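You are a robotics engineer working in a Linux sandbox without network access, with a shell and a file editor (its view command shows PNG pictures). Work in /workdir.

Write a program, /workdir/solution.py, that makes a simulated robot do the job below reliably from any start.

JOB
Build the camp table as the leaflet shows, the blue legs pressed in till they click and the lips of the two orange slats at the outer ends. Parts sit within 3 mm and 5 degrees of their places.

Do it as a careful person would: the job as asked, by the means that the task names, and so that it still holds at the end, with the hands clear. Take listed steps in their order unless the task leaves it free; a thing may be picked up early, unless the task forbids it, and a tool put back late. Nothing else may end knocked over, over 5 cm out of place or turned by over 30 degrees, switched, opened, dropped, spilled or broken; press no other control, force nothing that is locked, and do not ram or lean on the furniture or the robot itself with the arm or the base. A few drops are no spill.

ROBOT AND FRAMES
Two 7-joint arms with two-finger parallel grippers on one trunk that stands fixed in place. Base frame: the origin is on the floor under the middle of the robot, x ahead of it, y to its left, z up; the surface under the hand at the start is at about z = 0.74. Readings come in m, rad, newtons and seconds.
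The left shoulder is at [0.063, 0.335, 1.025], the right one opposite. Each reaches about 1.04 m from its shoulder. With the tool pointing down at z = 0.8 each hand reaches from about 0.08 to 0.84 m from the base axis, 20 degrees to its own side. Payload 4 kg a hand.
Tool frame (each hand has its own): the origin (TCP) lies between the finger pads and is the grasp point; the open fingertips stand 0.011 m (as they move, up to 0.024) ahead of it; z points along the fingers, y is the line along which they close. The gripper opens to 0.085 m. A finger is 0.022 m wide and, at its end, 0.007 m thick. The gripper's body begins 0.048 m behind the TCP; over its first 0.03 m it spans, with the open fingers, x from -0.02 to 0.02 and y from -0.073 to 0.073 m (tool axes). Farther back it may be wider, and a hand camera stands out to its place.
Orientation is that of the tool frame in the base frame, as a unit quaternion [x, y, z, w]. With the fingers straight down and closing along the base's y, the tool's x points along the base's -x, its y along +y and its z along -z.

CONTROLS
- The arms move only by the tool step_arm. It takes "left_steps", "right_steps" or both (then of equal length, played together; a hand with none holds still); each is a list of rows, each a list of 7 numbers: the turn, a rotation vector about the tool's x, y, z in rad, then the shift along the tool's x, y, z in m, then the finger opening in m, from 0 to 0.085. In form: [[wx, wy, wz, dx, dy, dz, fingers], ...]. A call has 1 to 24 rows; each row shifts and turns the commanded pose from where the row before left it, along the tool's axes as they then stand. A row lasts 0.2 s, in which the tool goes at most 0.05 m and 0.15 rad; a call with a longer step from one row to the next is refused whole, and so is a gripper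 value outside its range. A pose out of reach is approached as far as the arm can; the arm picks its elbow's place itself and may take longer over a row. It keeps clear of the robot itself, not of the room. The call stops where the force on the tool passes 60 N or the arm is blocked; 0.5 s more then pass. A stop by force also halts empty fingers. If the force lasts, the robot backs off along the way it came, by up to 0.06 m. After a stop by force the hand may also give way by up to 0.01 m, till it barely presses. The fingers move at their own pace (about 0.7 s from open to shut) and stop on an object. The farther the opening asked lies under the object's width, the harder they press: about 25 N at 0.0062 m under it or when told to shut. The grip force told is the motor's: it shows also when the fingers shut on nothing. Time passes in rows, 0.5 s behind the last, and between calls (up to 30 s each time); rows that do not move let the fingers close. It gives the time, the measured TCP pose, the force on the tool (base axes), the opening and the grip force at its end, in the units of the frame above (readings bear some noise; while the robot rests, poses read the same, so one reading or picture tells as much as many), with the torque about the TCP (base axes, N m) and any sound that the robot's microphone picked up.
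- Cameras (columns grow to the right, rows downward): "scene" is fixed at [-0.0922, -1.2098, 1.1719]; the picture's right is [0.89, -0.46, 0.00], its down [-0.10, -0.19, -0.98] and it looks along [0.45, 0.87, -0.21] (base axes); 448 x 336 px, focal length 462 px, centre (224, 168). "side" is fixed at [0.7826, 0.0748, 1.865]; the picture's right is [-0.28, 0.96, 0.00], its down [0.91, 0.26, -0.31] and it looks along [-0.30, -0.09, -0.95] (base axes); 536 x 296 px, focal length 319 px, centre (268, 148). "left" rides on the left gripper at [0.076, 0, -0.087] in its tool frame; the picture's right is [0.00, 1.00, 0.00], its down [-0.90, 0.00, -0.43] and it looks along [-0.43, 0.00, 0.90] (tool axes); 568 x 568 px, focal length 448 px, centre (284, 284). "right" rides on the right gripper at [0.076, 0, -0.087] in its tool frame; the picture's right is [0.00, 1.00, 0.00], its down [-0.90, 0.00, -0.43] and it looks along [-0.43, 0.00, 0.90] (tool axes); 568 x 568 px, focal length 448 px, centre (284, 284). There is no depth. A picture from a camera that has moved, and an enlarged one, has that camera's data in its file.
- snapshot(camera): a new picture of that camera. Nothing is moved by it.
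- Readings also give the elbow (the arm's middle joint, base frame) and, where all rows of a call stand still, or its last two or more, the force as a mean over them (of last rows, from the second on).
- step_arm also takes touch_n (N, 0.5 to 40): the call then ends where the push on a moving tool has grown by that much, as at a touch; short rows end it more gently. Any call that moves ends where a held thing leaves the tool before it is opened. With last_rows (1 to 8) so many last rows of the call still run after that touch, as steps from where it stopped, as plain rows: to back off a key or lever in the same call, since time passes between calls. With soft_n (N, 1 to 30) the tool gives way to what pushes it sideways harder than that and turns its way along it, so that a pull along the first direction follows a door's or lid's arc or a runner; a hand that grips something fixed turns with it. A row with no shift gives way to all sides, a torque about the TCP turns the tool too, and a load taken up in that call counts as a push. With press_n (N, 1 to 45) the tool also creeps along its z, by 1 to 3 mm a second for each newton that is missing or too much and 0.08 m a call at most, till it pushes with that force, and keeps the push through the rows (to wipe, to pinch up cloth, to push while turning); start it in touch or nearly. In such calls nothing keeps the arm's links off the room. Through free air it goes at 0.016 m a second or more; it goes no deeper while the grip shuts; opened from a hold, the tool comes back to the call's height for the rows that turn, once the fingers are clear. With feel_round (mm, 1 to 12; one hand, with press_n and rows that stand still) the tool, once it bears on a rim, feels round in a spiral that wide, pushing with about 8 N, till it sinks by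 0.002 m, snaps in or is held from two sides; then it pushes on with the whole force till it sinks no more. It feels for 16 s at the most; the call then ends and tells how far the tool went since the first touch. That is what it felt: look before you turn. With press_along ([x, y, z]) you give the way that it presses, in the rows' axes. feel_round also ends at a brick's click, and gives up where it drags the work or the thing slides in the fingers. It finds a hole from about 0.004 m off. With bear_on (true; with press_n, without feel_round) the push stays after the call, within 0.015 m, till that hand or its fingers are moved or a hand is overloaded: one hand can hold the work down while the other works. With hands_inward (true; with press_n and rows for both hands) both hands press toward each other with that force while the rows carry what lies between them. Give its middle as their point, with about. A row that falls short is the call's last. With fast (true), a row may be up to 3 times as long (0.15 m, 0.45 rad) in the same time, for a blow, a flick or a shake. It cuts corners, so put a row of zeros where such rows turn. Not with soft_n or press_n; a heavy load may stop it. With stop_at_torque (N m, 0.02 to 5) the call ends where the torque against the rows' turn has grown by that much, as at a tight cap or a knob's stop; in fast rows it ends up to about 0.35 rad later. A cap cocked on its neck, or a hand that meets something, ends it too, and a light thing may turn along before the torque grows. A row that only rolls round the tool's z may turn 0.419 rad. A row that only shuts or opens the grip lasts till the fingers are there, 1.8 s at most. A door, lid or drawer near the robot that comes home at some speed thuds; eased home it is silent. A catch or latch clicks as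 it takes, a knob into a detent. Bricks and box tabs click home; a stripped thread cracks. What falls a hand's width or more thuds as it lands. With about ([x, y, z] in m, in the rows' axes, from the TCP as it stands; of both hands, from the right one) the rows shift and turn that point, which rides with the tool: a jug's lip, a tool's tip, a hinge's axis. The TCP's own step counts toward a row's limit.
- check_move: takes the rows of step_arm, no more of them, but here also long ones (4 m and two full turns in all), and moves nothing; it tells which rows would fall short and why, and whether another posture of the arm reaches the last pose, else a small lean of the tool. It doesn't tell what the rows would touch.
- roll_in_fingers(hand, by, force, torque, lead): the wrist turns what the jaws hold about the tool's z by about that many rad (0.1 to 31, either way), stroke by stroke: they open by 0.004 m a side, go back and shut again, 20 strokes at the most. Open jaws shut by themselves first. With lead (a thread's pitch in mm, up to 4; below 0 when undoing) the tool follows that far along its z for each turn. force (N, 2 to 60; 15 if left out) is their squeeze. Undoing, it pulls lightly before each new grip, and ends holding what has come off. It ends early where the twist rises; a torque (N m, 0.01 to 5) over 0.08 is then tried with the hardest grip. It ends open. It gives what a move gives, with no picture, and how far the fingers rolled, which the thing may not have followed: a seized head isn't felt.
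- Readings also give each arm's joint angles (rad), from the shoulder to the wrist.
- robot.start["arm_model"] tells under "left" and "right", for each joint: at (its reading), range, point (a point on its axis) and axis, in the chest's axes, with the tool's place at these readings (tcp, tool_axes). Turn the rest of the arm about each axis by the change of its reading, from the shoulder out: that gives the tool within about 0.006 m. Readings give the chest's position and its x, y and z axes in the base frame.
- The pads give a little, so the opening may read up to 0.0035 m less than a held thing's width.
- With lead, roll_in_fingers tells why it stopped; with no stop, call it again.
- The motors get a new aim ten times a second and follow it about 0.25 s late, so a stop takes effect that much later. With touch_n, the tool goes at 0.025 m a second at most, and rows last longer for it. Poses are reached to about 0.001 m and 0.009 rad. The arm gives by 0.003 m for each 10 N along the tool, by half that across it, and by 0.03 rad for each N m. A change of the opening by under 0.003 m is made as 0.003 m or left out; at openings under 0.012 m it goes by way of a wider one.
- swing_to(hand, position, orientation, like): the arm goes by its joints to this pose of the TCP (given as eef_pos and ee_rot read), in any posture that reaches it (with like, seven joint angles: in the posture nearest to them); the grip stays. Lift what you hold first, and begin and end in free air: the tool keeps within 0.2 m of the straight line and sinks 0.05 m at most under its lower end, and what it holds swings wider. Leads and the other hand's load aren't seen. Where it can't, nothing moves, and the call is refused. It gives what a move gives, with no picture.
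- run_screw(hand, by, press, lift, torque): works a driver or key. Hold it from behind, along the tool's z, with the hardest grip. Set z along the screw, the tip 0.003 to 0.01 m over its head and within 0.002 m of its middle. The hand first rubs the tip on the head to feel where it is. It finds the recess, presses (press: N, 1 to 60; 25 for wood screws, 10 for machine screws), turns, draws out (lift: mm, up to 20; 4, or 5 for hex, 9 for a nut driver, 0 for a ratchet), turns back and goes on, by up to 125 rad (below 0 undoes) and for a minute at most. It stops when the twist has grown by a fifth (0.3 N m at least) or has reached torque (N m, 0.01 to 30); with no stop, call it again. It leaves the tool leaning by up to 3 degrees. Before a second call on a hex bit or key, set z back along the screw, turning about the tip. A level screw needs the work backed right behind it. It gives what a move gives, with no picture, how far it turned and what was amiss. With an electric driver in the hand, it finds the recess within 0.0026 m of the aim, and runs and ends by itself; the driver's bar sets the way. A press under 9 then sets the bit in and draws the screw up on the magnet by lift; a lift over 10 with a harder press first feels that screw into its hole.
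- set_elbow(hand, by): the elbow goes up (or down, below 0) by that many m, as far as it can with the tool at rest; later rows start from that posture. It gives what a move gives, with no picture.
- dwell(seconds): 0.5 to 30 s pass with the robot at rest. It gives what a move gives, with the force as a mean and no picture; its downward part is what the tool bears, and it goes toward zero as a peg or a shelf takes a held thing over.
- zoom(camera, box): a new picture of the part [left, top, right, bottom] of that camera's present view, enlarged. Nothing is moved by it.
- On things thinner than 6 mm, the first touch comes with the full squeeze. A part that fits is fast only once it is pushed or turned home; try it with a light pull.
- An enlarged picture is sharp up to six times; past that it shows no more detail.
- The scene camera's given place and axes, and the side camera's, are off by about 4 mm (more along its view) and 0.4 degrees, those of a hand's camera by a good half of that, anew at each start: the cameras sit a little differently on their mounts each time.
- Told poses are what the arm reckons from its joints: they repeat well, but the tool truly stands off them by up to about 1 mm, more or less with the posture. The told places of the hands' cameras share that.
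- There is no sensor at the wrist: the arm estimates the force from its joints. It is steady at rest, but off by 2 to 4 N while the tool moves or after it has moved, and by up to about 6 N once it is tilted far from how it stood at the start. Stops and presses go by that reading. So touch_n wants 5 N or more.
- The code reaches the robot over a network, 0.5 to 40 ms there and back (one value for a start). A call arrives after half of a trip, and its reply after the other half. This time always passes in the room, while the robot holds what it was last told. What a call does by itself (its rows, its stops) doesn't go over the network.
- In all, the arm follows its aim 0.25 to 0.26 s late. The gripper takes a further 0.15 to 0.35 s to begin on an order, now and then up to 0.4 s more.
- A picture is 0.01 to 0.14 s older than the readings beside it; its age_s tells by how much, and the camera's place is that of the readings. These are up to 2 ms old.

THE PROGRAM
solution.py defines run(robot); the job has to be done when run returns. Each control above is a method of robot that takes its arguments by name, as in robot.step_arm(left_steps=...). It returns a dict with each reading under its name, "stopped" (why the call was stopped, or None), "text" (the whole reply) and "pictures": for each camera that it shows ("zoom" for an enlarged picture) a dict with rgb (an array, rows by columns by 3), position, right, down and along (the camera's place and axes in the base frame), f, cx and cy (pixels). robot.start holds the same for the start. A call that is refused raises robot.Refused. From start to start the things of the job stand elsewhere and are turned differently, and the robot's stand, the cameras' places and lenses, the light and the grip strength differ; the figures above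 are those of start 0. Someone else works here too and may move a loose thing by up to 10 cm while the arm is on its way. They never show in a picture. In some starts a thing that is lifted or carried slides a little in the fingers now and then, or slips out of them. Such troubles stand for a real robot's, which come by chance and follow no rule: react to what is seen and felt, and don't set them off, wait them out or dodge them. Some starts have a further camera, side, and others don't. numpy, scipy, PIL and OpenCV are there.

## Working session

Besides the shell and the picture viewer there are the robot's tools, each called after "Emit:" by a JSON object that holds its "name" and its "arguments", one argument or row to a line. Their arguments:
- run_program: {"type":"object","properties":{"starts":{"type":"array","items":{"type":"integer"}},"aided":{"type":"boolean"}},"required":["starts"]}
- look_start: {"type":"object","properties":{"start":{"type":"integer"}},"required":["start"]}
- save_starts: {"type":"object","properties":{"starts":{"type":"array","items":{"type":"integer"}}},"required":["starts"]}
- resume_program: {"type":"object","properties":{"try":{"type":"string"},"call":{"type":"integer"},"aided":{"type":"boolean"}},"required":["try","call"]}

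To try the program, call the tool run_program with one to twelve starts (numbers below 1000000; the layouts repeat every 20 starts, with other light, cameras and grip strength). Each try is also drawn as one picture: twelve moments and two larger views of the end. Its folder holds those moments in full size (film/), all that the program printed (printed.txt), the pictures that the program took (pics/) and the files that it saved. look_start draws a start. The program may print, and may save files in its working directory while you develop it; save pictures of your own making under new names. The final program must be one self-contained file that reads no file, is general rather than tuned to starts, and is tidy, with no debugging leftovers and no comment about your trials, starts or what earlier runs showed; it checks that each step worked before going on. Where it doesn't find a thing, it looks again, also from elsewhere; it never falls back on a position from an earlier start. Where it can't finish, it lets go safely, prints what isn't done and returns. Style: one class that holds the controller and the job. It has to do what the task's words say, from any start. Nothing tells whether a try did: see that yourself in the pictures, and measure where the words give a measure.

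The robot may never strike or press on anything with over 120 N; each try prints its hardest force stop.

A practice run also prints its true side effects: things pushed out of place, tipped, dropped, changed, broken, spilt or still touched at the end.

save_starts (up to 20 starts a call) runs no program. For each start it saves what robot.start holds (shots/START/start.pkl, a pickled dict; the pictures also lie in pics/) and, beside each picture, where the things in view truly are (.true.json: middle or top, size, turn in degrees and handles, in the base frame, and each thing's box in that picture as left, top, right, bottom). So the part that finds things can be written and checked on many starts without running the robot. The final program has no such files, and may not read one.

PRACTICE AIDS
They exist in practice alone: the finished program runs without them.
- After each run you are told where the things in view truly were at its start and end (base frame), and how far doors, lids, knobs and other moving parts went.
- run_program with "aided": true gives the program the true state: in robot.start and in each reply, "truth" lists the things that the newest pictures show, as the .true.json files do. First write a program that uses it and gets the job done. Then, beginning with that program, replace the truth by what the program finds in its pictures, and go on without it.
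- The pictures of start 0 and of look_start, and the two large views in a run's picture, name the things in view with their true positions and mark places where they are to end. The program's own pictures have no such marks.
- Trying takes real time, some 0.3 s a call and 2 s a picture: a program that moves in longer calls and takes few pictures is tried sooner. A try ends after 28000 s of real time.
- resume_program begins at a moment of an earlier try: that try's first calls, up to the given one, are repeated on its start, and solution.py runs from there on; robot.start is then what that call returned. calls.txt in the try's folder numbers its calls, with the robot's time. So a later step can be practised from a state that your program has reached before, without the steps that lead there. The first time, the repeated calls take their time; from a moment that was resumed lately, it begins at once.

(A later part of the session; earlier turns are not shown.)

```bash
cd /workdir; R=$(ls -d runs/* | tail -1); echo $R; cut -c1-170 $R/log.txt; tail -1 $R/calls.txt
```

```text
runs/008_start16
d l [0.5103, 0.2298, 0.7844] [ 0.3 -1.2  0.2] F [-0.5, 0.7, 1.0] T [-0.16, 0.1, 0.06] 0.0 35.0  
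d r [0.5096, -0.0388, 0.7841] [-0.4  0.2 -0.1] F [2.9, -1.9, 0.0] T [0.36, 0.44, -0.02] 0.0 34.1  
c l [0.5105, 0.2182, 0.7856] [ 0.5 -1.8  1.4] F [-0.5, 2.2, 0.3] T [-0.29, 0.04, -0.18] 0.0 34.2  
c r [0.5098, -0.0362, 0.7843] [ -0.2 -14.2   0.1] F [1.8, -1.1, -0.1] T [0.23, 0.31, -0.04] 0.0 33.6 stopped in row 6 (right hand): the force on the tool changed by as mu
   truth table spine [0.51, 0.092, 0.767] 90.0 0 [0.755, 0.779]
   truth black table skid [0.51, 0.197, 0.767] -90.0 0 [0.755, 0.779]
   truth black table skid [0.511, -0.013, 0.767] -90.0 0 [0.755, 0.779]
grip 0 r [0.444, -0.3043, 0.8242] [ 0.  -0.3  0.2] F [1.6, -0.7, -0.1] T [0.14, 0.38, -0.08] 0.014 41.8  
lift r [0.4444, -0.3045, 0.9445] [ 0.4 -0.5  0.5] F [1.6, -1.5, -0.1] T [0.33, 0.33, -0.06] 0.014 42.9  
in r [0.44, 0.1971, 0.8479] [ 0.   0.1 -0.1] F [1.3, -1.2, 0.5] T [0.14, 0.21, -0.01] 0.014 42.9  
in r [0.4402, 0.197, 0.8426] [ 0.2  0.  -0.4] F [1.9, -2.3, -0.1] T [0.26, 0.27, -0.01] 0.014 42.7  
in r [0.4402, 0.1972, 0.8376] [ 0.2  0.2 -0.4] F [1.1, -0.4, 0.9] T [-0.01, 0.1, -0.08] 0.014 42.5  
in r [0.4403, 0.1976, 0.8364] [0.3 0.6 3.4] F [0.4, -2.5, 4.0] T [0.17, 0.1, -0.1] 0.014 42.9  
in r [0.4404, 0.1981, 0.8364] [0.4 1.1 5.4] F [-0.7, -2.1, 7.0] T [-0.04, 0.07, -0.12] 0.014 42.7  
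in r [0.4403, 0.198, 0.8363] [0.3 1.  7.3] F [-0.7, -2.4, 8.7] T [-0.04, 0.06, -0.08] 0.014 42.7  
in r [0.4398, 0.1974, 0.8268] [-0.2  0.4 -0.2] F [1.8, -1.1, -1.1] T [0.2, 0.35, -0.04] 0.014 42.5  
in r [0.4396, 0.1968, 0.8242] [-0.4 -0.2 -0.8] F [2.2, -1.3, -0.3] T [0.18, 0.39, -0.05] 0.014 42.6  
in r [0.4396, 0.1971, 0.8226] [-0.4  0.1 -0.4] F [2.8, -1.4, -0.4] T [0.2, 0.45, -0.05] 0.014 43.2  
in r [0.4397, 0.1969, 0.8207] [-0.3 -0.1 -0.3] F [2.3, -0.8, 0.8] T [0.1, 0.35, -0.05] 0.014 43.0  
in r [0.4397, 0.1972, 0.8193] [-0.3  0.2  0.3] F [0.1, -1.4, 1.7] T [0.14, 0.06, -0.08] 0.014 43.1  
in r [0.4398, 0.1973, 0.8192] [-0.2  0.3  2.2] F [-0.5, -2.3, 4.7] T [0.09, 0.11, -0.06] 0.014 43.3  
in r [0.4399, 0.1974, 0.8192] [-0.1  0.4  4.2] F [-1.1, -3.3, 7.6] T [0.06, 0.14, -0.07] 0.014 43.0  
in r [0.4398, 0.1974, 0.8191] [-0.2  0.4  6.1] F [0.0, -3.4, 10.4] T [0.01, 0.2, -0.05] 0.014 42.6  
in r [0.4398, 0.1973, 0.8191] [-0.2  0.3  8.1] F [-0.4, -2.8, 11.5] T [0.04, 0.21, -0.04] 0.014 43.2  
in r [0.4399, 0.1974, 0.819] [-0.1  0.4 10. ] F [-1.0, -3.6, 14.7] T [-0.01, 0.24, -0.05] 0.014 43.4  
in r [0.44, 0.1975, 0.8189] [ 0.   0.5 11.9] F [-1.5, -4.4, 17.2] T [-0.03, 0.26, -0.05] 0.014 43.2  
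in r [0.4402, 0.1976, 0.818] [ 0.2  0.6 13. ] F [-2.4, -5.9, 19.5] T [-0.03, 0.27, -0.09] 0.014 42.5  {'heard': 'snap'}
in r [0.4402, 0.1977, 0.818] [ 0.2  0.7 15. ] F [-2.6, -6.2, 20.9] T [-0.04, 0.26, -0.08] 0.014 42.7  
in r [0.4404, 0.198, 0.818] [ 0.4  1.  17. ] F [-3.2, -7.1, 23.6] T [-0.08, 0.28, -0.07] 0.014 42.8  
in r [0.4414, 0.1992, 0.8178] [ 1.4  2.2 18.8] F [-1.9, -5.9, 25.6] T [-0.07, 0.28, -0.08] 0.014 42.6  
in r [0.4416, 0.1993, 0.8162] [ 1.6  2.3 19.2] F [0.0, -4.8, 27.4] T [-0.05, 0.25, -0.07] 0.014 42.4  
   truth blue table leg [0.442, 0.2, 0.807] -90.0 0 [0.759, 0.856]
relax r [0.4407, 0.1991, 0.8162] [-0.9 -0.2 -0.5] F [1.2, 0.2, 1.6] T [0.02, 0.0, -0.06] 0.014 42.6  
grip 0.03 r [0.4408, 0.1992, 0.8161] [-0.8 -0.1 -0.6] F [1.6, -0.1, 0.2] T [0.05, 0.2, -0.13] 0.0304 0.0  
   truth blue table leg [0.441, 0.199, 0.808] -90.0 0 [0.759, 0.856]
grip 0 r [0.4996, -0.305, 0.8245] [ 0.6 -1.   0.5] F [-0.3, -1.3, -0.8] T [0.36, -0.06, -0.16] 0.014 43.1  
lift r [0.4999, -0.3044, 0.9433] [ 0.9 -0.4 -0.7] F [2.7, 0.0, -1.6] T [-0.04, 0.35, -0.1] 0.014 42.4  
in r [0.5714, 0.1462, 0.8145] [ -8.6 -50.8   6.5] F [1.1, -0.4, 1.5] T [0.01, 0.22, -0.05] 0.014 43.3 stopped in row 16 (right hand): the force on the tool changed by as 
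press r [0.5758, 0.1475, 0.8113] [ 4.4  1.3 21.8] F [-1.9, -5.1, 24.8] T [-0.26, 0.19, -0.04] 0.014 43.3  
   truth blue table leg [0.576, 0.148, 0.803] -91.0 5 [0.755, 0.852]
relax r [0.576, 0.1476, 0.8117] [ 0.2  0.1 -0.1] F [2.0, -1.9, -0.3] T [0.24, 0.33, -0.07] 0.014 42.6  
grip 0.03 r [0.576, 0.1476, 0.8115] [ 0.2  0.1 -0.3] F [2.2, -1.6, -0.9] T [0.26, 0.29, -0.08] 0.0304 0.0  
   truth blue table leg [0.541, 0.181, 0.779] 67.0 69 [0.753, 0.805]
go r [0.5625, -0.3427, 0.7848] [  8.5 -38.7 -39.2] F [0.9, -4.5, 5.4] T [0.25, 0.04, -0.16] 0.0439 0.1 stopped in row 4 (right hand): the force on the tool passed its lim
grip 0 r [0.5642, -0.3461, 0.7939] [ 1.7 -3.4  9.1] F [-0.2, -6.0, 17.8] T [0.08, 0.15, -0.15] 0.0 34.6  {'stops so far': '1, the hardest at 76 N'}
lift r [0.5555, -0.3421, 0.9034] [-7.   0.6 -1.4] F [1.9, -1.2, -0.8] T [0.26, 0.27, -0.12] 0.0 34.6  {'stops so far': '1, the hardest at 76 N'}
in r [0.4415, -0.0116, 0.8051] [ 0.5  1.4 -2.9] F [0.9, -1.0, 2.0] T [0.05, 0.2, -0.12] 0.0 34.9  {'stops so far': '1, the hardest at 76 N'}
press r [0.4412, -0.0115, 0.8027] [ 0.2  1.5 19.7] F [0.9, -1.1, 1.6] T [0.13, 0.29, -0.14] 0.0 34.5 stopped in row 11 (right hand): the force on the tool changed by as m
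   truth blue table leg [0.441, 0.199, 0.808] -90.0 0 [0.759, 0.856]
relax r [0.4414, -0.0118, 0.8027] [ 0.2 -0.3 -0.5] F [1.6, -1.2, 0.5] T [0.13, 0.25, -0.13] 0.0 34.5  {'stops so far': '1, the hardest at 76 N'}
grip 0.03 r [0.4413, -0.0118, 0.8026] [ 0.1 -0.3 -0.6] F [0.4, -2.3, 0.6] T [0.31, 0.12, -0.09] 0.0299 0.1  {'stops so far': '1, the hardest at 76 N'}
   truth blue table leg [0.441, 0.199, 0.808] -90.0 0 [0.759, 0.856]
grip 0 r [0.6061, -0.3061, 0.828] [-2.9 -2.1  4. ] F [1.7, -0.4, -1.1] T [0.15, 0.27, -0.17] 0.0 34.3  {'stops so far': '1, the hardest at 76 N'}
lift r [0.601, -0.3067, 0.9477] [-8.  -2.7  3.7] F [1.0, -1.3, -1.4] T [0.19, 0.13, -0.01] 0.0 34.6  {'stops so far': '1, the hardest at 76 N'}
in r [0.5809, -0.0138, 0.814] [-0.1 -0.8  6. ] F [2.2, -1.0, 0.8] T [0.24, 0.35, -0.08] 0.0 35.1  {'stops so far': '1, the hardest at 76 N'}
press r [0.5823, -0.013, 0.8027] [ 1.3  0.  19.7] F [-5.1, -4.1, 21.8] T [0.13, 0.45, -0.07] 0.0 33.2  {'stops so far': '1, the hardest at 76 N'}
   truth blue table leg [0.533, 0.179, 0.778] 15.0 70 [0.753, 0.803]
relax r [0.5828, -0.0139, 0.8088] [ 0.5 -0.9  5.6] F [0.6, -1.3, -1.1] T [0.23, 0.18, -0.07] 0.0 34.3  {'stops so far': '1, the hardest at 76 N'}
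grip 0.03 r [0.5828, -0.0139, 0.8088] [ 0.5 -0.9  5.6] F [0.6, -1.3, -1.1] T [0.22, 0.18, -0.07] 0.0299 0.1  {'stops so far': '1, the hardest at 76 N'}
   truth blue table leg [0.533, 0.179, 0.778] 15.0 70 [0.753, 0.803]
   truth table spine [0.511, 0.092, 0.767] 90.0 0 [0.755, 0.779]
   truth black table skid [0.511, 0.199, 0.767] -90.0 0 [0.755, 0.779]
   truth black table skid [0.512, -0.014, 0.767] -89.0 0 [0.755, 0.779]
251 247.1 s snapshot
```

```bash
cd /workdir; cat t_base.py; cat t1.py; ls runs; ls runs/008_start16 runs/008_start16/pics
```

```text
import numpy as np, pickle, time
from scipy.spatial.transform import Rotation as Rot
np.set_printoptions(suppress=True,linewidth=200)
LOG=open('log.txt','w')
def log(*a): print(*a,file=LOG,flush=True)
def down(yaw, pitch=0.0):
    return Rot.from_euler('z',yaw,degrees=True).as_matrix()@Rot.from_euler('y',pitch,degrees=True).as_matrix()@np.diag([-1.,1,-1])
def tip(w): return np.sqrt(.05715**2-(w/2-.0049)**2)-.0327
class C:
    def __init__(s,r):
        s.r=r; s.last=r.start; s.op={'left':.085,'right':.085}; s.aim={}
    def home(s):
        for h,y in(('right',-.35),('left',.35)):
            p=[.45,y,1.08]
            s.last=s.r.swing_to(hand=h,position=p,orientation=list(map(float,Rot.from_matrix(down(180)).as_quat())),like=[0,.2,0,1.6,0,1.3,0])
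            s.aim[h]=(np.array(p),180,0); s.show(h,'home')
    def show(s,h,tag):
        L=s.last; p=s.aim[h][0]
        if tag!='go' or L['stopped']: log(tag,h[0],L[h+'_eef_pos'],np.round(1000*(L[h+'_eef_pos']-np.array(p)),1),'F',L[h+'_contact_force'],'T',L[h+'_torque'],L[h+'_opening'],L[h+'_finger_force'],L['stopped'] or '',{k:v for k,v in L.items() if not k.startswith(('left','right','chest','clock')) and k not in('text','pictures','stopped','truth')} or '')
    def go(s,h,p,y=None,pi=None,step=.045,tag='go',**k):
        p0,y0,pi0=s.aim[h]; p=np.array(p,float); y=y0 if y is None else y; pi=pi0 if pi is None else pi
        n=int(max(1,np.ceil(np.linalg.norm(p-p0)/step),np.ceil(np.radians(np.hypot(y-y0,pi-pi0))/.14)))
        rows=[]
        for i in range(n):
            a=down(y0+(y-y0)*i/n,pi0+(pi-pi0)*i/n); b=down(y0+(y-y0)*(i+1)/n,pi0+(pi-pi0)*(i+1)/n)
            rows.append([*map(float,Rot.from_matrix(a.T@b).as_rotvec()),*map(float,a.T@(p-p0)/n),s.op[h]])
        s.aim[h]=(p,y,pi)
        for i in range(0,n,24):
            s.last=s.r.step_arm(**{h+'_steps':rows[i:i+24]},**k)
            if s.last['stopped']: break
        s.show(h,tag)
        if s.last['stopped']: s.aim[h]=(np.array(s.last[h+'_eef_pos']),y,pi)
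    def by(s,h,d,**k): s.go(h,s.aim[h][0]+np.array(d),**k)
    def grip(s,h,w):
        s.op[h]=w; s.last=s.r.step_arm(**{h+'_steps':[[0,0,0,0,0,0,w]]}); s.show(h,f'grip {w}')
    def snap(s,h):
        r=s.r.snapshot(camera=h); return r
    def truth(s,name,near=None):
        ts=[]
        for cam in('side','scene'):
            ts+=[t for t in s.r.snapshot(camera=cam)['truth'] if name in t['name']]
            if ts and (near is None or min(np.linalg.norm(np.array(t['centre'][:2])-near[:2]) for t in ts)<.04): break
        if near is not None: ts=[min(ts,key=lambda t:np.linalg.norm(np.array(t['centre'][:2])-near[:2]))]
        for t in ts: log('   truth',t['name'],t['centre'],t['yaw'],t['tilt'],t['foot_top_z'])
        return ts[0]
def run(robot):
    c=C(robot); S=robot.start
    for h in('left','right'): c.aim[h]=(np.array(S[h+'_eef_pos']),180,0)
    X,Y=.51,.096
    zc=.760+tip(0)
    c.op={'left':0,'right':0}
    c.go('left',[X,Y+.135,.95],180); c.go('right',[X,Y-.135,.95],180)
    c.go('left',[X,Y+.135,zc],tag='d'); c.go('right',[X,Y-.135,zc],tag='d')
    c.by('left',[0,-.011,0],step=.003,tag='c')
    c.by('right',[0,.017,0],step=.002,tag='c',touch_n=6); c.snap('left'); c.snap('right')
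    c.by('right',[0,-.01,0]); c.by('left',[0,.01,0]); c.by('left',[0,0,.15]); c.by('right',[0,0,.15]); c.go('left',[X,.45,.95])
    sp=c.truth('spine'); sk=[c.truth('skid',[X,Y+s*.1]) for s in(1,-1)]
    h='right'; k=0
    for t in sk:
      for e in(-1,1):
        a=np.radians(t['yaw']+90); q=np.array(t['centre'][:2])+e*.07*np.array([np.cos(a),np.sin(a)])
        p=[.444+.055*k,-.304]; k+=1
        c.op[h]=.04; c.go(h,[*p,.95],180); c.snap(h); c.go(h,[*p,.9]); c.snap(h); c.go(h,[*p,.824],step=.02); c.snap(h); c.grip(h,0); c.by(h,[0,0,.12],tag='lift'); c.snap(h)
        c.go(h,[*q,.944]); c.go(h,[*q,.853]); c.snap(h)
        if k==1:
            robot.zoom(camera=h,box=[224,240,344,360])
            for i in range(22):
                c.by(h,[0,0,-.002 if i>3 else -.005],tag='in')
                if c.last['right_contact_force'][2]>32: break
        else:
            c.by(h,[0,0,-.045],step=.003,touch_n=6,tag='in'); c.by(h,[0,0,-.025],step=.002,touch_n=30,tag='press')
        c.snap(h); c.truth('leg',q); c.go(h,np.array(c.last['right_eef_pos'])+[0,0,.0005],tag='relax')
        c.grip(h,.03); c.go(h,[*q,.96]); c.truth('leg',q)
    c.snap(h); c.truth('spine'); [c.truth('skid',[X,Y+s*.1]) for s in(1,-1)]
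002_start0
003_start0
004_start0
005_start20
005_start21
005_start22
005_start23
005_start24
005_start25
005_start26
005_start27
005_start28
005_start29
006_start16
007_start16
008_start16
runs/008_start16:
calls.txt
film
film.png
log.txt
pics
printed.txt
solution.py

runs/008_start16/pics:
153_left.json
153_left.png
154_right.json
154_right.png
161_side.json
161_side.png
162_side.json
162_side.png
163_side.json
163_side.png
165_right.json
165_right.png
167_right.json
167_right.png
169_right.json
169_right.png
172_right.json
172_right.png
176_right.json
176_right.png
177_zoom.json
177_zoom.png
202_right.json
202_right.png
203_side.json
203_side.png
207_side.json
207_side.png
209_right.json
209_right.png
212_right.json
212_right.png
214_right.json
214_right.png
217_right.json
217_right.png
221_right.json
221_right.png
224_right.json
224_right.png
225_side.json
225_side.png
226_scene.json
226_scene.png
230_side.json
230_side.png
231_scene.json
231_scene.png
233_right.json
233_right.png
235_right.json
235_right.png
237_right.json
237_right.png
240_right.json
240_right.png
244_right.json
244_right.png
247_right.json
247_right.png
248_side.json
248_side.png
249_scene.json
249_scene.png
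253_side.json
253_side.png
254_scene.json
254_scene.png
256_right.json
256_right.png
258_right.json
258_right.png
260_right.json
260_right.png
263_right.json
263_right.png
267_right.json
267_right.png
270_right.json
270_right.png
271_side.json
271_side.png
272_scene.json
272_scene.png
276_side.json
276_side.png
277_scene.json
277_scene.png
278_right.json
278_right.png
279_side.json
279_side.png
280_side.json
280_side.png
281_side.json
281_side.png
```

```bash
cd /workdir; cat runs/008_start16/printed.txt | tail -60; tail -50 runs/008_start16/calls.txt | cut -c1-260; cat dev.py truth.py mont.py
```

```text
202 198.9 s snapshot
203 198.9 s snapshot
204 202.6 s step_arm
205 202.7 s snapshot
206 204.4 s step_arm
207 204.4 s snapshot
208 206.2 s step_arm
209 206.2 s snapshot
210 207.7 s step_arm
211 208.9 s step_arm
212 208.9 s snapshot
213 211.1 s step_arm
214 212.3 s step_arm
215 212.4 s snapshot
216 216.1 s step_arm
217 218.9 s step_arm
218 218.9 s snapshot
219 218.9 s snapshot
220 219.0 s snapshot
221 219.7 s step_arm
222 221.0 s step_arm
223 223.1 s step_arm
224 223.2 s snapshot
225 223.2 s snapshot
226 225.3 s step_arm
227 225.4 s snapshot
228 227.1 s step_arm
229 227.1 s snapshot
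230 228.4 s step_arm
231 228.5 s snapshot
232 229.8 s step_arm
233 231.7 s step_arm
234 231.7 s snapshot
235 234.4 s step_arm
236 236.3 s step_arm
237 236.3 s snapshot
238 240.1 s step_arm
239 243.2 s step_arm
240 243.3 s snapshot
241 243.3 s snapshot
242 243.3 s snapshot
243 244.2 s step_arm
244 245.6 s step_arm
245 246.9 s step_arm
246 246.9 s snapshot
247 247.0 s snapshot
248 247.0 s snapshot
249 247.1 s snapshot
250 247.1 s snapshot
251 247.1 s snapshot
import json, numpy as np, cv2
from PIL import Image
from scipy.spatial.transform import Rotation as Rot
def load(f):
    p=json.load(open(f[:-4]+'.json')); p={k:(np.array(v) if isinstance(v,list) else v) for k,v in p.items()}
    p['rgb']=np.array(Image.open(f).convert('RGB')); return p
def rect(p,o,ex,ey,xr,yr,res,grid=0.01):
    xs=np.arange(xr[0],xr[1],res); ys=np.arange(yr[0],yr[1],res)
    P=np.array(o)+xs[None,:,None]*np.array(ex)+ys[:,None,None]*np.array(ey)-p['position']
    z=P@p['along']; u=P@p['right']/z*p['f']+p['cx']-.5; v=P@p['down']/z*p['f']+p['cy']-.5
    im=cv2.remap(p['rgb'],u.astype('f'),v.astype('f'),cv2.INTER_CUBIC)
    im=(255*(im/255.)**0.7).astype('uint8'); g=im.copy()
    for k in range(int(np.ceil(xr[0]/grid)),int(xr[1]/grid)+1):
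        x=int(round((k*grid-xr[0])/res)); cv2.line(g,(x,0),(x,len(ys)),(255,0,0) if k%5==0 else (255,255,0))
        if k%2==0: cv2.putText(im,f'{k*grid*1000:.0f}',(x+1,10),0,.33,(255,0,0)); cv2.putText(g,f'{k*grid*1000:.0f}',(x+1,10),0,.33,(255,0,0))
    for k in range(int(np.ceil(yr[0]/grid)),int(yr[1]/grid)+1):
        y=int(round((k*grid-yr[0])/res)); cv2.line(g,(0,y),(len(xs),y),(255,0,0) if k%5==0 else (255,255,0))
        if k%2==0: cv2.putText(im,f'{k*grid*1000:.0f}',(1,y-1),0,.33,(255,0,0)); cv2.putText(g,f'{k*grid*1000:.0f}',(1,y-1),0,.33,(255,0,0))
    return cv2.addWeighted(im,.65,g,.35,0)
def save(ims,f='/workdir/tmp/a.png',cols=None):
    cols=cols or len(ims); h=max(i.shape[0] for i in ims); w=max(i.shape[1] for i in ims)
    W=np.zeros((h*((len(ims)+cols-1)//cols),w*cols,3),'uint8')
    for k,i in enumerate(ims): W[k//cols*h:k//cols*h+i.shape[0],k%cols*w:k%cols*w+i.shape[1]]=i
    Image.fromarray(W).save(f)
import json,glob,pickle
def things(s):
    out=[]
    for f in glob.glob(f'/workdir/shots/{s}/pics/*.true.json'):
        for t in json.load(open(f))['things']:
            if not any(o['name']==t['name'] and o['centre']==t['centre'] for o in out): out.append(t)
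    return sorted(out,key=lambda t:(t['name'],t['centre'][1]))
if __name__=='__main__':
  for s in range(20):
    st=pickle.load(open(f'shots/{s}/start.pkl','rb'))
    print('==',s,st['left_eef_pos'],st['right_eef_pos'],st['chest position'],list(st['pictures']))
    for t in things(s):
        print('   ',t['name'],t['centre'],t['yaw'],t['tilt'],t['foot_top_z'], t['size'] if s==0 else '', {k:v for k,v in t.items() if k not in('name','centre','yaw','tilt','foot_top_z','size','box')} or '')
import sys
from PIL import Image, ImageDraw
def mont(files,out='/workdir/tmp/m.png',cols=2,size=568,rot=0):
    rows=(len(files)+cols-1)//cols
    W=Image.new('RGB',(cols*size,rows*size))
    for k,f in enumerate(files):
        i=Image.open(f).convert('RGB').rotate(rot)
        s=size/max(i.size); i=i.resize((int(i.size[0]*s),int(i.size[1]*s)),Image.LANCZOS)
        ImageDraw.Draw(i).text((3,3),'/'.join(f.split('/')[-3:]),fill=(255,255,0))
        W.paste(i,((k%cols)*size,(k//cols)*size))
    W.save(out)
if __name__=='__main__':
    a=sys.argv[1:]
    mont(a[4:],a[0],int(a[1]),int(a[2]),int(a[3]))
```

```bash
cd /workdir; cat runs/008_start16/log.txt | cut -c1-230 | tail -75; python3 mont.py tmp/m.png 3 500 0 runs/008_start16/pics/{165,169,172,209,212,214,217,221,233}_right.png
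```

```text
d l [0.5103, 0.2298, 0.7844] [ 0.3 -1.2  0.2] F [-0.5, 0.7, 1.0] T [-0.16, 0.1, 0.06] 0.0 35.0  
d r [0.5096, -0.0388, 0.7841] [-0.4  0.2 -0.1] F [2.9, -1.9, 0.0] T [0.36, 0.44, -0.02] 0.0 34.1  
c l [0.5105, 0.2182, 0.7856] [ 0.5 -1.8  1.4] F [-0.5, 2.2, 0.3] T [-0.29, 0.04, -0.18] 0.0 34.2  
c r [0.5098, -0.0362, 0.7843] [ -0.2 -14.2   0.1] F [1.8, -1.1, -0.1] T [0.23, 0.31, -0.04] 0.0 33.6 stopped in row 6 (right hand): the force on the tool changed by as much as was asked; the commanded pose now lies on the row's li
   truth table spine [0.51, 0.092, 0.767] 90.0 0 [0.755, 0.779]
   truth black table skid [0.51, 0.197, 0.767] -90.0 0 [0.755, 0.779]
   truth black table skid [0.511, -0.013, 0.767] -90.0 0 [0.755, 0.779]
grip 0 r [0.444, -0.3043, 0.8242] [ 0.  -0.3  0.2] F [1.6, -0.7, -0.1] T [0.14, 0.38, -0.08] 0.014 41.8  
lift r [0.4444, -0.3045, 0.9445] [ 0.4 -0.5  0.5] F [1.6, -1.5, -0.1] T [0.33, 0.33, -0.06] 0.014 42.9  
in r [0.44, 0.1971, 0.8479] [ 0.   0.1 -0.1] F [1.3, -1.2, 0.5] T [0.14, 0.21, -0.01] 0.014 42.9  
in r [0.4402, 0.197, 0.8426] [ 0.2  0.  -0.4] F [1.9, -2.3, -0.1] T [0.26, 0.27, -0.01] 0.014 42.7  
in r [0.4402, 0.1972, 0.8376] [ 0.2  0.2 -0.4] F [1.1, -0.4, 0.9] T [-0.01, 0.1, -0.08] 0.014 42.5  
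in r [0.4403, 0.1976, 0.8364] [0.3 0.6 3.4] F [0.4, -2.5, 4.0] T [0.17, 0.1, -0.1] 0.014 42.9  
in r [0.4404, 0.1981, 0.8364] [0.4 1.1 5.4] F [-0.7, -2.1, 7.0] T [-0.04, 0.07, -0.12] 0.014 42.7  
in r [0.4403, 0.198, 0.8363] [0.3 1.  7.3] F [-0.7, -2.4, 8.7] T [-0.04, 0.06, -0.08] 0.014 42.7  
in r [0.4398, 0.1974, 0.8268] [-0.2  0.4 -0.2] F [1.8, -1.1, -1.1] T [0.2, 0.35, -0.04] 0.014 42.5  
in r [0.4396, 0.1968, 0.8242] [-0.4 -0.2 -0.8] F [2.2, -1.3, -0.3] T [0.18, 0.39, -0.05] 0.014 42.6  
in r [0.4396, 0.1971, 0.8226] [-0.4  0.1 -0.4] F [2.8, -1.4, -0.4] T [0.2, 0.45, -0.05] 0.014 43.2  
in r [0.4397, 0.1969, 0.8207] [-0.3 -0.1 -0.3] F [2.3, -0.8, 0.8] T [0.1, 0.35, -0.05] 0.014 43.0  
in r [0.4397, 0.1972, 0.8193] [-0.3  0.2  0.3] F [0.1, -1.4, 1.7] T [0.14, 0.06, -0.08] 0.014 43.1  
in r [0.4398, 0.1973, 0.8192] [-0.2  0.3  2.2] F [-0.5, -2.3, 4.7] T [0.09, 0.11, -0.06] 0.014 43.3  
in r [0.4399, 0.1974, 0.8192] [-0.1  0.4  4.2] F [-1.1, -3.3, 7.6] T [0.06, 0.14, -0.07] 0.014 43.0  
in r [0.4398, 0.1974, 0.8191] [-0.2  0.4  6.1] F [0.0, -3.4, 10.4] T [0.01, 0.2, -0.05] 0.014 42.6  
in r [0.4398, 0.1973, 0.8191] [-0.2  0.3  8.1] F [-0.4, -2.8, 11.5] T [0.04, 0.21, -0.04] 0.014 43.2  
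in r [0.4399, 0.1974, 0.819] [-0.1  0.4 10. ] F [-1.0, -3.6, 14.7] T [-0.01, 0.24, -0.05] 0.014 43.4  
in r [0.44, 0.1975, 0.8189] [ 0.   0.5 11.9] F [-1.5, -4.4, 17.2] T [-0.03, 0.26, -0.05] 0.014 43.2  
in r [0.4402, 0.1976, 0.818] [ 0.2  0.6 13. ] F [-2.4, -5.9, 19.5] T [-0.03, 0.27, -0.09] 0.014 42.5  {'heard': 'snap'}
in r [0.4402, 0.1977, 0.818] [ 0.2  0.7 15. ] F [-2.6, -6.2, 20.9] T [-0.04, 0.26, -0.08] 0.014 42.7  
in r [0.4404, 0.198, 0.818] [ 0.4  1.  17. ] F [-3.2, -7.1, 23.6] T [-0.08, 0.28, -0.07] 0.014 42.8  
in r [0.4414, 0.1992, 0.8178] [ 1.4  2.2 18.8] F [-1.9, -5.9, 25.6] T [-0.07, 0.28, -0.08] 0.014 42.6  
in r [0.4416, 0.1993, 0.8162] [ 1.6  2.3 19.2] F [0.0, -4.8, 27.4] T [-0.05, 0.25, -0.07] 0.014 42.4  
   truth blue table leg [0.442, 0.2, 0.807] -90.0 0 [0.759, 0.856]
relax r [0.4407, 0.1991, 0.8162] [-0.9 -0.2 -0.5] F [1.2, 0.2, 1.6] T [0.02, 0.0, -0.06] 0.014 42.6  
grip 0.03 r [0.4408, 0.1992, 0.8161] [-0.8 -0.1 -0.6] F [1.6, -0.1, 0.2] T [0.05, 0.2, -0.13] 0.0304 0.0  
   truth blue table leg [0.441, 0.199, 0.808] -90.0 0 [0.759, 0.856]
grip 0 r [0.4996, -0.305, 0.8245] [ 0.6 -1.   0.5] F [-0.3, -1.3, -0.8] T [0.36, -0.06, -0.16] 0.014 43.1  
lift r [0.4999, -0.3044, 0.9433] [ 0.9 -0.4 -0.7] F [2.7, 0.0, -1.6] T [-0.04, 0.35, -0.1] 0.014 42.4  
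in r [0.5714, 0.1462, 0.8145] [ -8.6 -50.8   6.5] F [1.1, -0.4, 1.5] T [0.01, 0.22, -0.05] 0.014 43.3 stopped in row 16 (right hand): the force on the tool changed by as much as was asked; the commanded pose now lies on the row's 
press r [0.5758, 0.1475, 0.8113] [ 4.4  1.3 21.8] F [-1.9, -5.1, 24.8] T [-0.26, 0.19, -0.04] 0.014 43.3  
   truth blue table leg [0.576, 0.148, 0.803] -91.0 5 [0.755, 0.852]
relax r [0.576, 0.1476, 0.8117] [ 0.2  0.1 -0.1] F [2.0, -1.9, -0.3] T [0.24, 0.33, -0.07] 0.014 42.6  
grip 0.03 r [0.576, 0.1476, 0.8115] [ 0.2  0.1 -0.3] F [2.2, -1.6, -0.9] T [0.26, 0.29, -0.08] 0.0304 0.0  
   truth blue table leg [0.541, 0.181, 0.779] 67.0 69 [0.753, 0.805]
go r [0.5625, -0.3427, 0.7848] [  8.5 -38.7 -39.2] F [0.9, -4.5, 5.4] T [0.25, 0.04, -0.16] 0.0439 0.1 stopped in row 4 (right hand): the force on the tool passed its limit at 76 N (the readings are from after the stop); the comma
grip 0 r [0.5642, -0.3461, 0.7939] [ 1.7 -3.4  9.1] F [-0.2, -6.0, 17.8] T [0.08, 0.15, -0.15] 0.0 34.6  {'stops so far': '1, the hardest at 76 N'}
lift r [0.5555, -0.3421, 0.9034] [-7.   0.6 -1.4] F [1.9, -1.2, -0.8] T [0.26, 0.27, -0.12] 0.0 34.6  {'stops so far': '1, the hardest at 76 N'}
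in r [0.4415, -0.0116, 0.8051] [ 0.5  1.4 -2.9] F [0.9, -1.0, 2.0] T [0.05, 0.2, -0.12] 0.0 34.9  {'stops so far': '1, the hardest at 76 N'}
press r [0.4412, -0.0115, 0.8027] [ 0.2  1.5 19.7] F [0.9, -1.1, 1.6] T [0.13, 0.29, -0.14] 0.0 34.5 stopped in row 11 (right hand): the force on the tool changed by as much as was asked; the commanded pose now lies on the row's l
   truth blue table leg [0.441, 0.199, 0.808] -90.0 0 [0.759, 0.856]
relax r [0.4414, -0.0118, 0.8027] [ 0.2 -0.3 -0.5] F [1.6, -1.2, 0.5] T [0.13, 0.25, -0.13] 0.0 34.5  {'stops so far': '1, the hardest at 76 N'}
grip 0.03 r [0.4413, -0.0118, 0.8026] [ 0.1 -0.3 -0.6] F [0.4, -2.3, 0.6] T [0.31, 0.12, -0.09] 0.0299 0.1  {'stops so far': '1, the hardest at 76 N'}
   truth blue table leg [0.441, 0.199, 0.808] -90.0 0 [0.759, 0.856]
grip 0 r [0.6061, -0.3061, 0.828] [-2.9 -2.1  4. ] F [1.7, -0.4, -1.1] T [0.15, 0.27, -0.17] 0.0 34.3  {'stops so far': '1, the hardest at 76 N'}
lift r [0.601, -0.3067, 0.9477] [-8.  -2.7  3.7] F [1.0, -1.3, -1.4] T [0.19, 0.13, -0.01] 0.0 34.6  {'stops so far': '1, the hardest at 76 N'}
in r [0.5809, -0.0138, 0.814] [-0.1 -0.8  6. ] F [2.2, -1.0, 0.8] T [0.24, 0.35, -0.08] 0.0 35.1  {'stops so far': '1, the hardest at 76 N'}
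press r [0.5823, -0.013, 0.8027] [ 1.3  0.  19.7] F [-5.1, -4.1, 21.8] T [0.13, 0.45, -0.07] 0.0 33.2  {'stops so far': '1, the hardest at 76 N'}
   truth blue table leg [0.533, 0.179, 0.778] 15.0 70 [0.753, 0.803]
relax r [0.5828, -0.0139, 0.8088] [ 0.5 -0.9  5.6] F [0.6, -1.3, -1.1] T [0.23, 0.18, -0.07] 0.0 34.3  {'stops so far': '1, the hardest at 76 N'}
grip 0.03 r [0.5828, -0.0139, 0.8088] [ 0.5 -0.9  5.6] F [0.6, -1.3, -1.1] T [0.22, 0.18, -0.07] 0.0299 0.1  {'stops so far': '1, the hardest at 76 N'}
   truth blue table leg [0.533, 0.179, 0.778] 15.0 70 [0.753, 0.803]
   truth table spine [0.511, 0.092, 0.767] 90.0 0 [0.755, 0.779]
   truth black table skid [0.511, 0.199, 0.767] -90.0 0 [0.755, 0.779]
   truth black table skid [0.512, -0.014, 0.767] -89.0 0 [0.755, 0.779]
```

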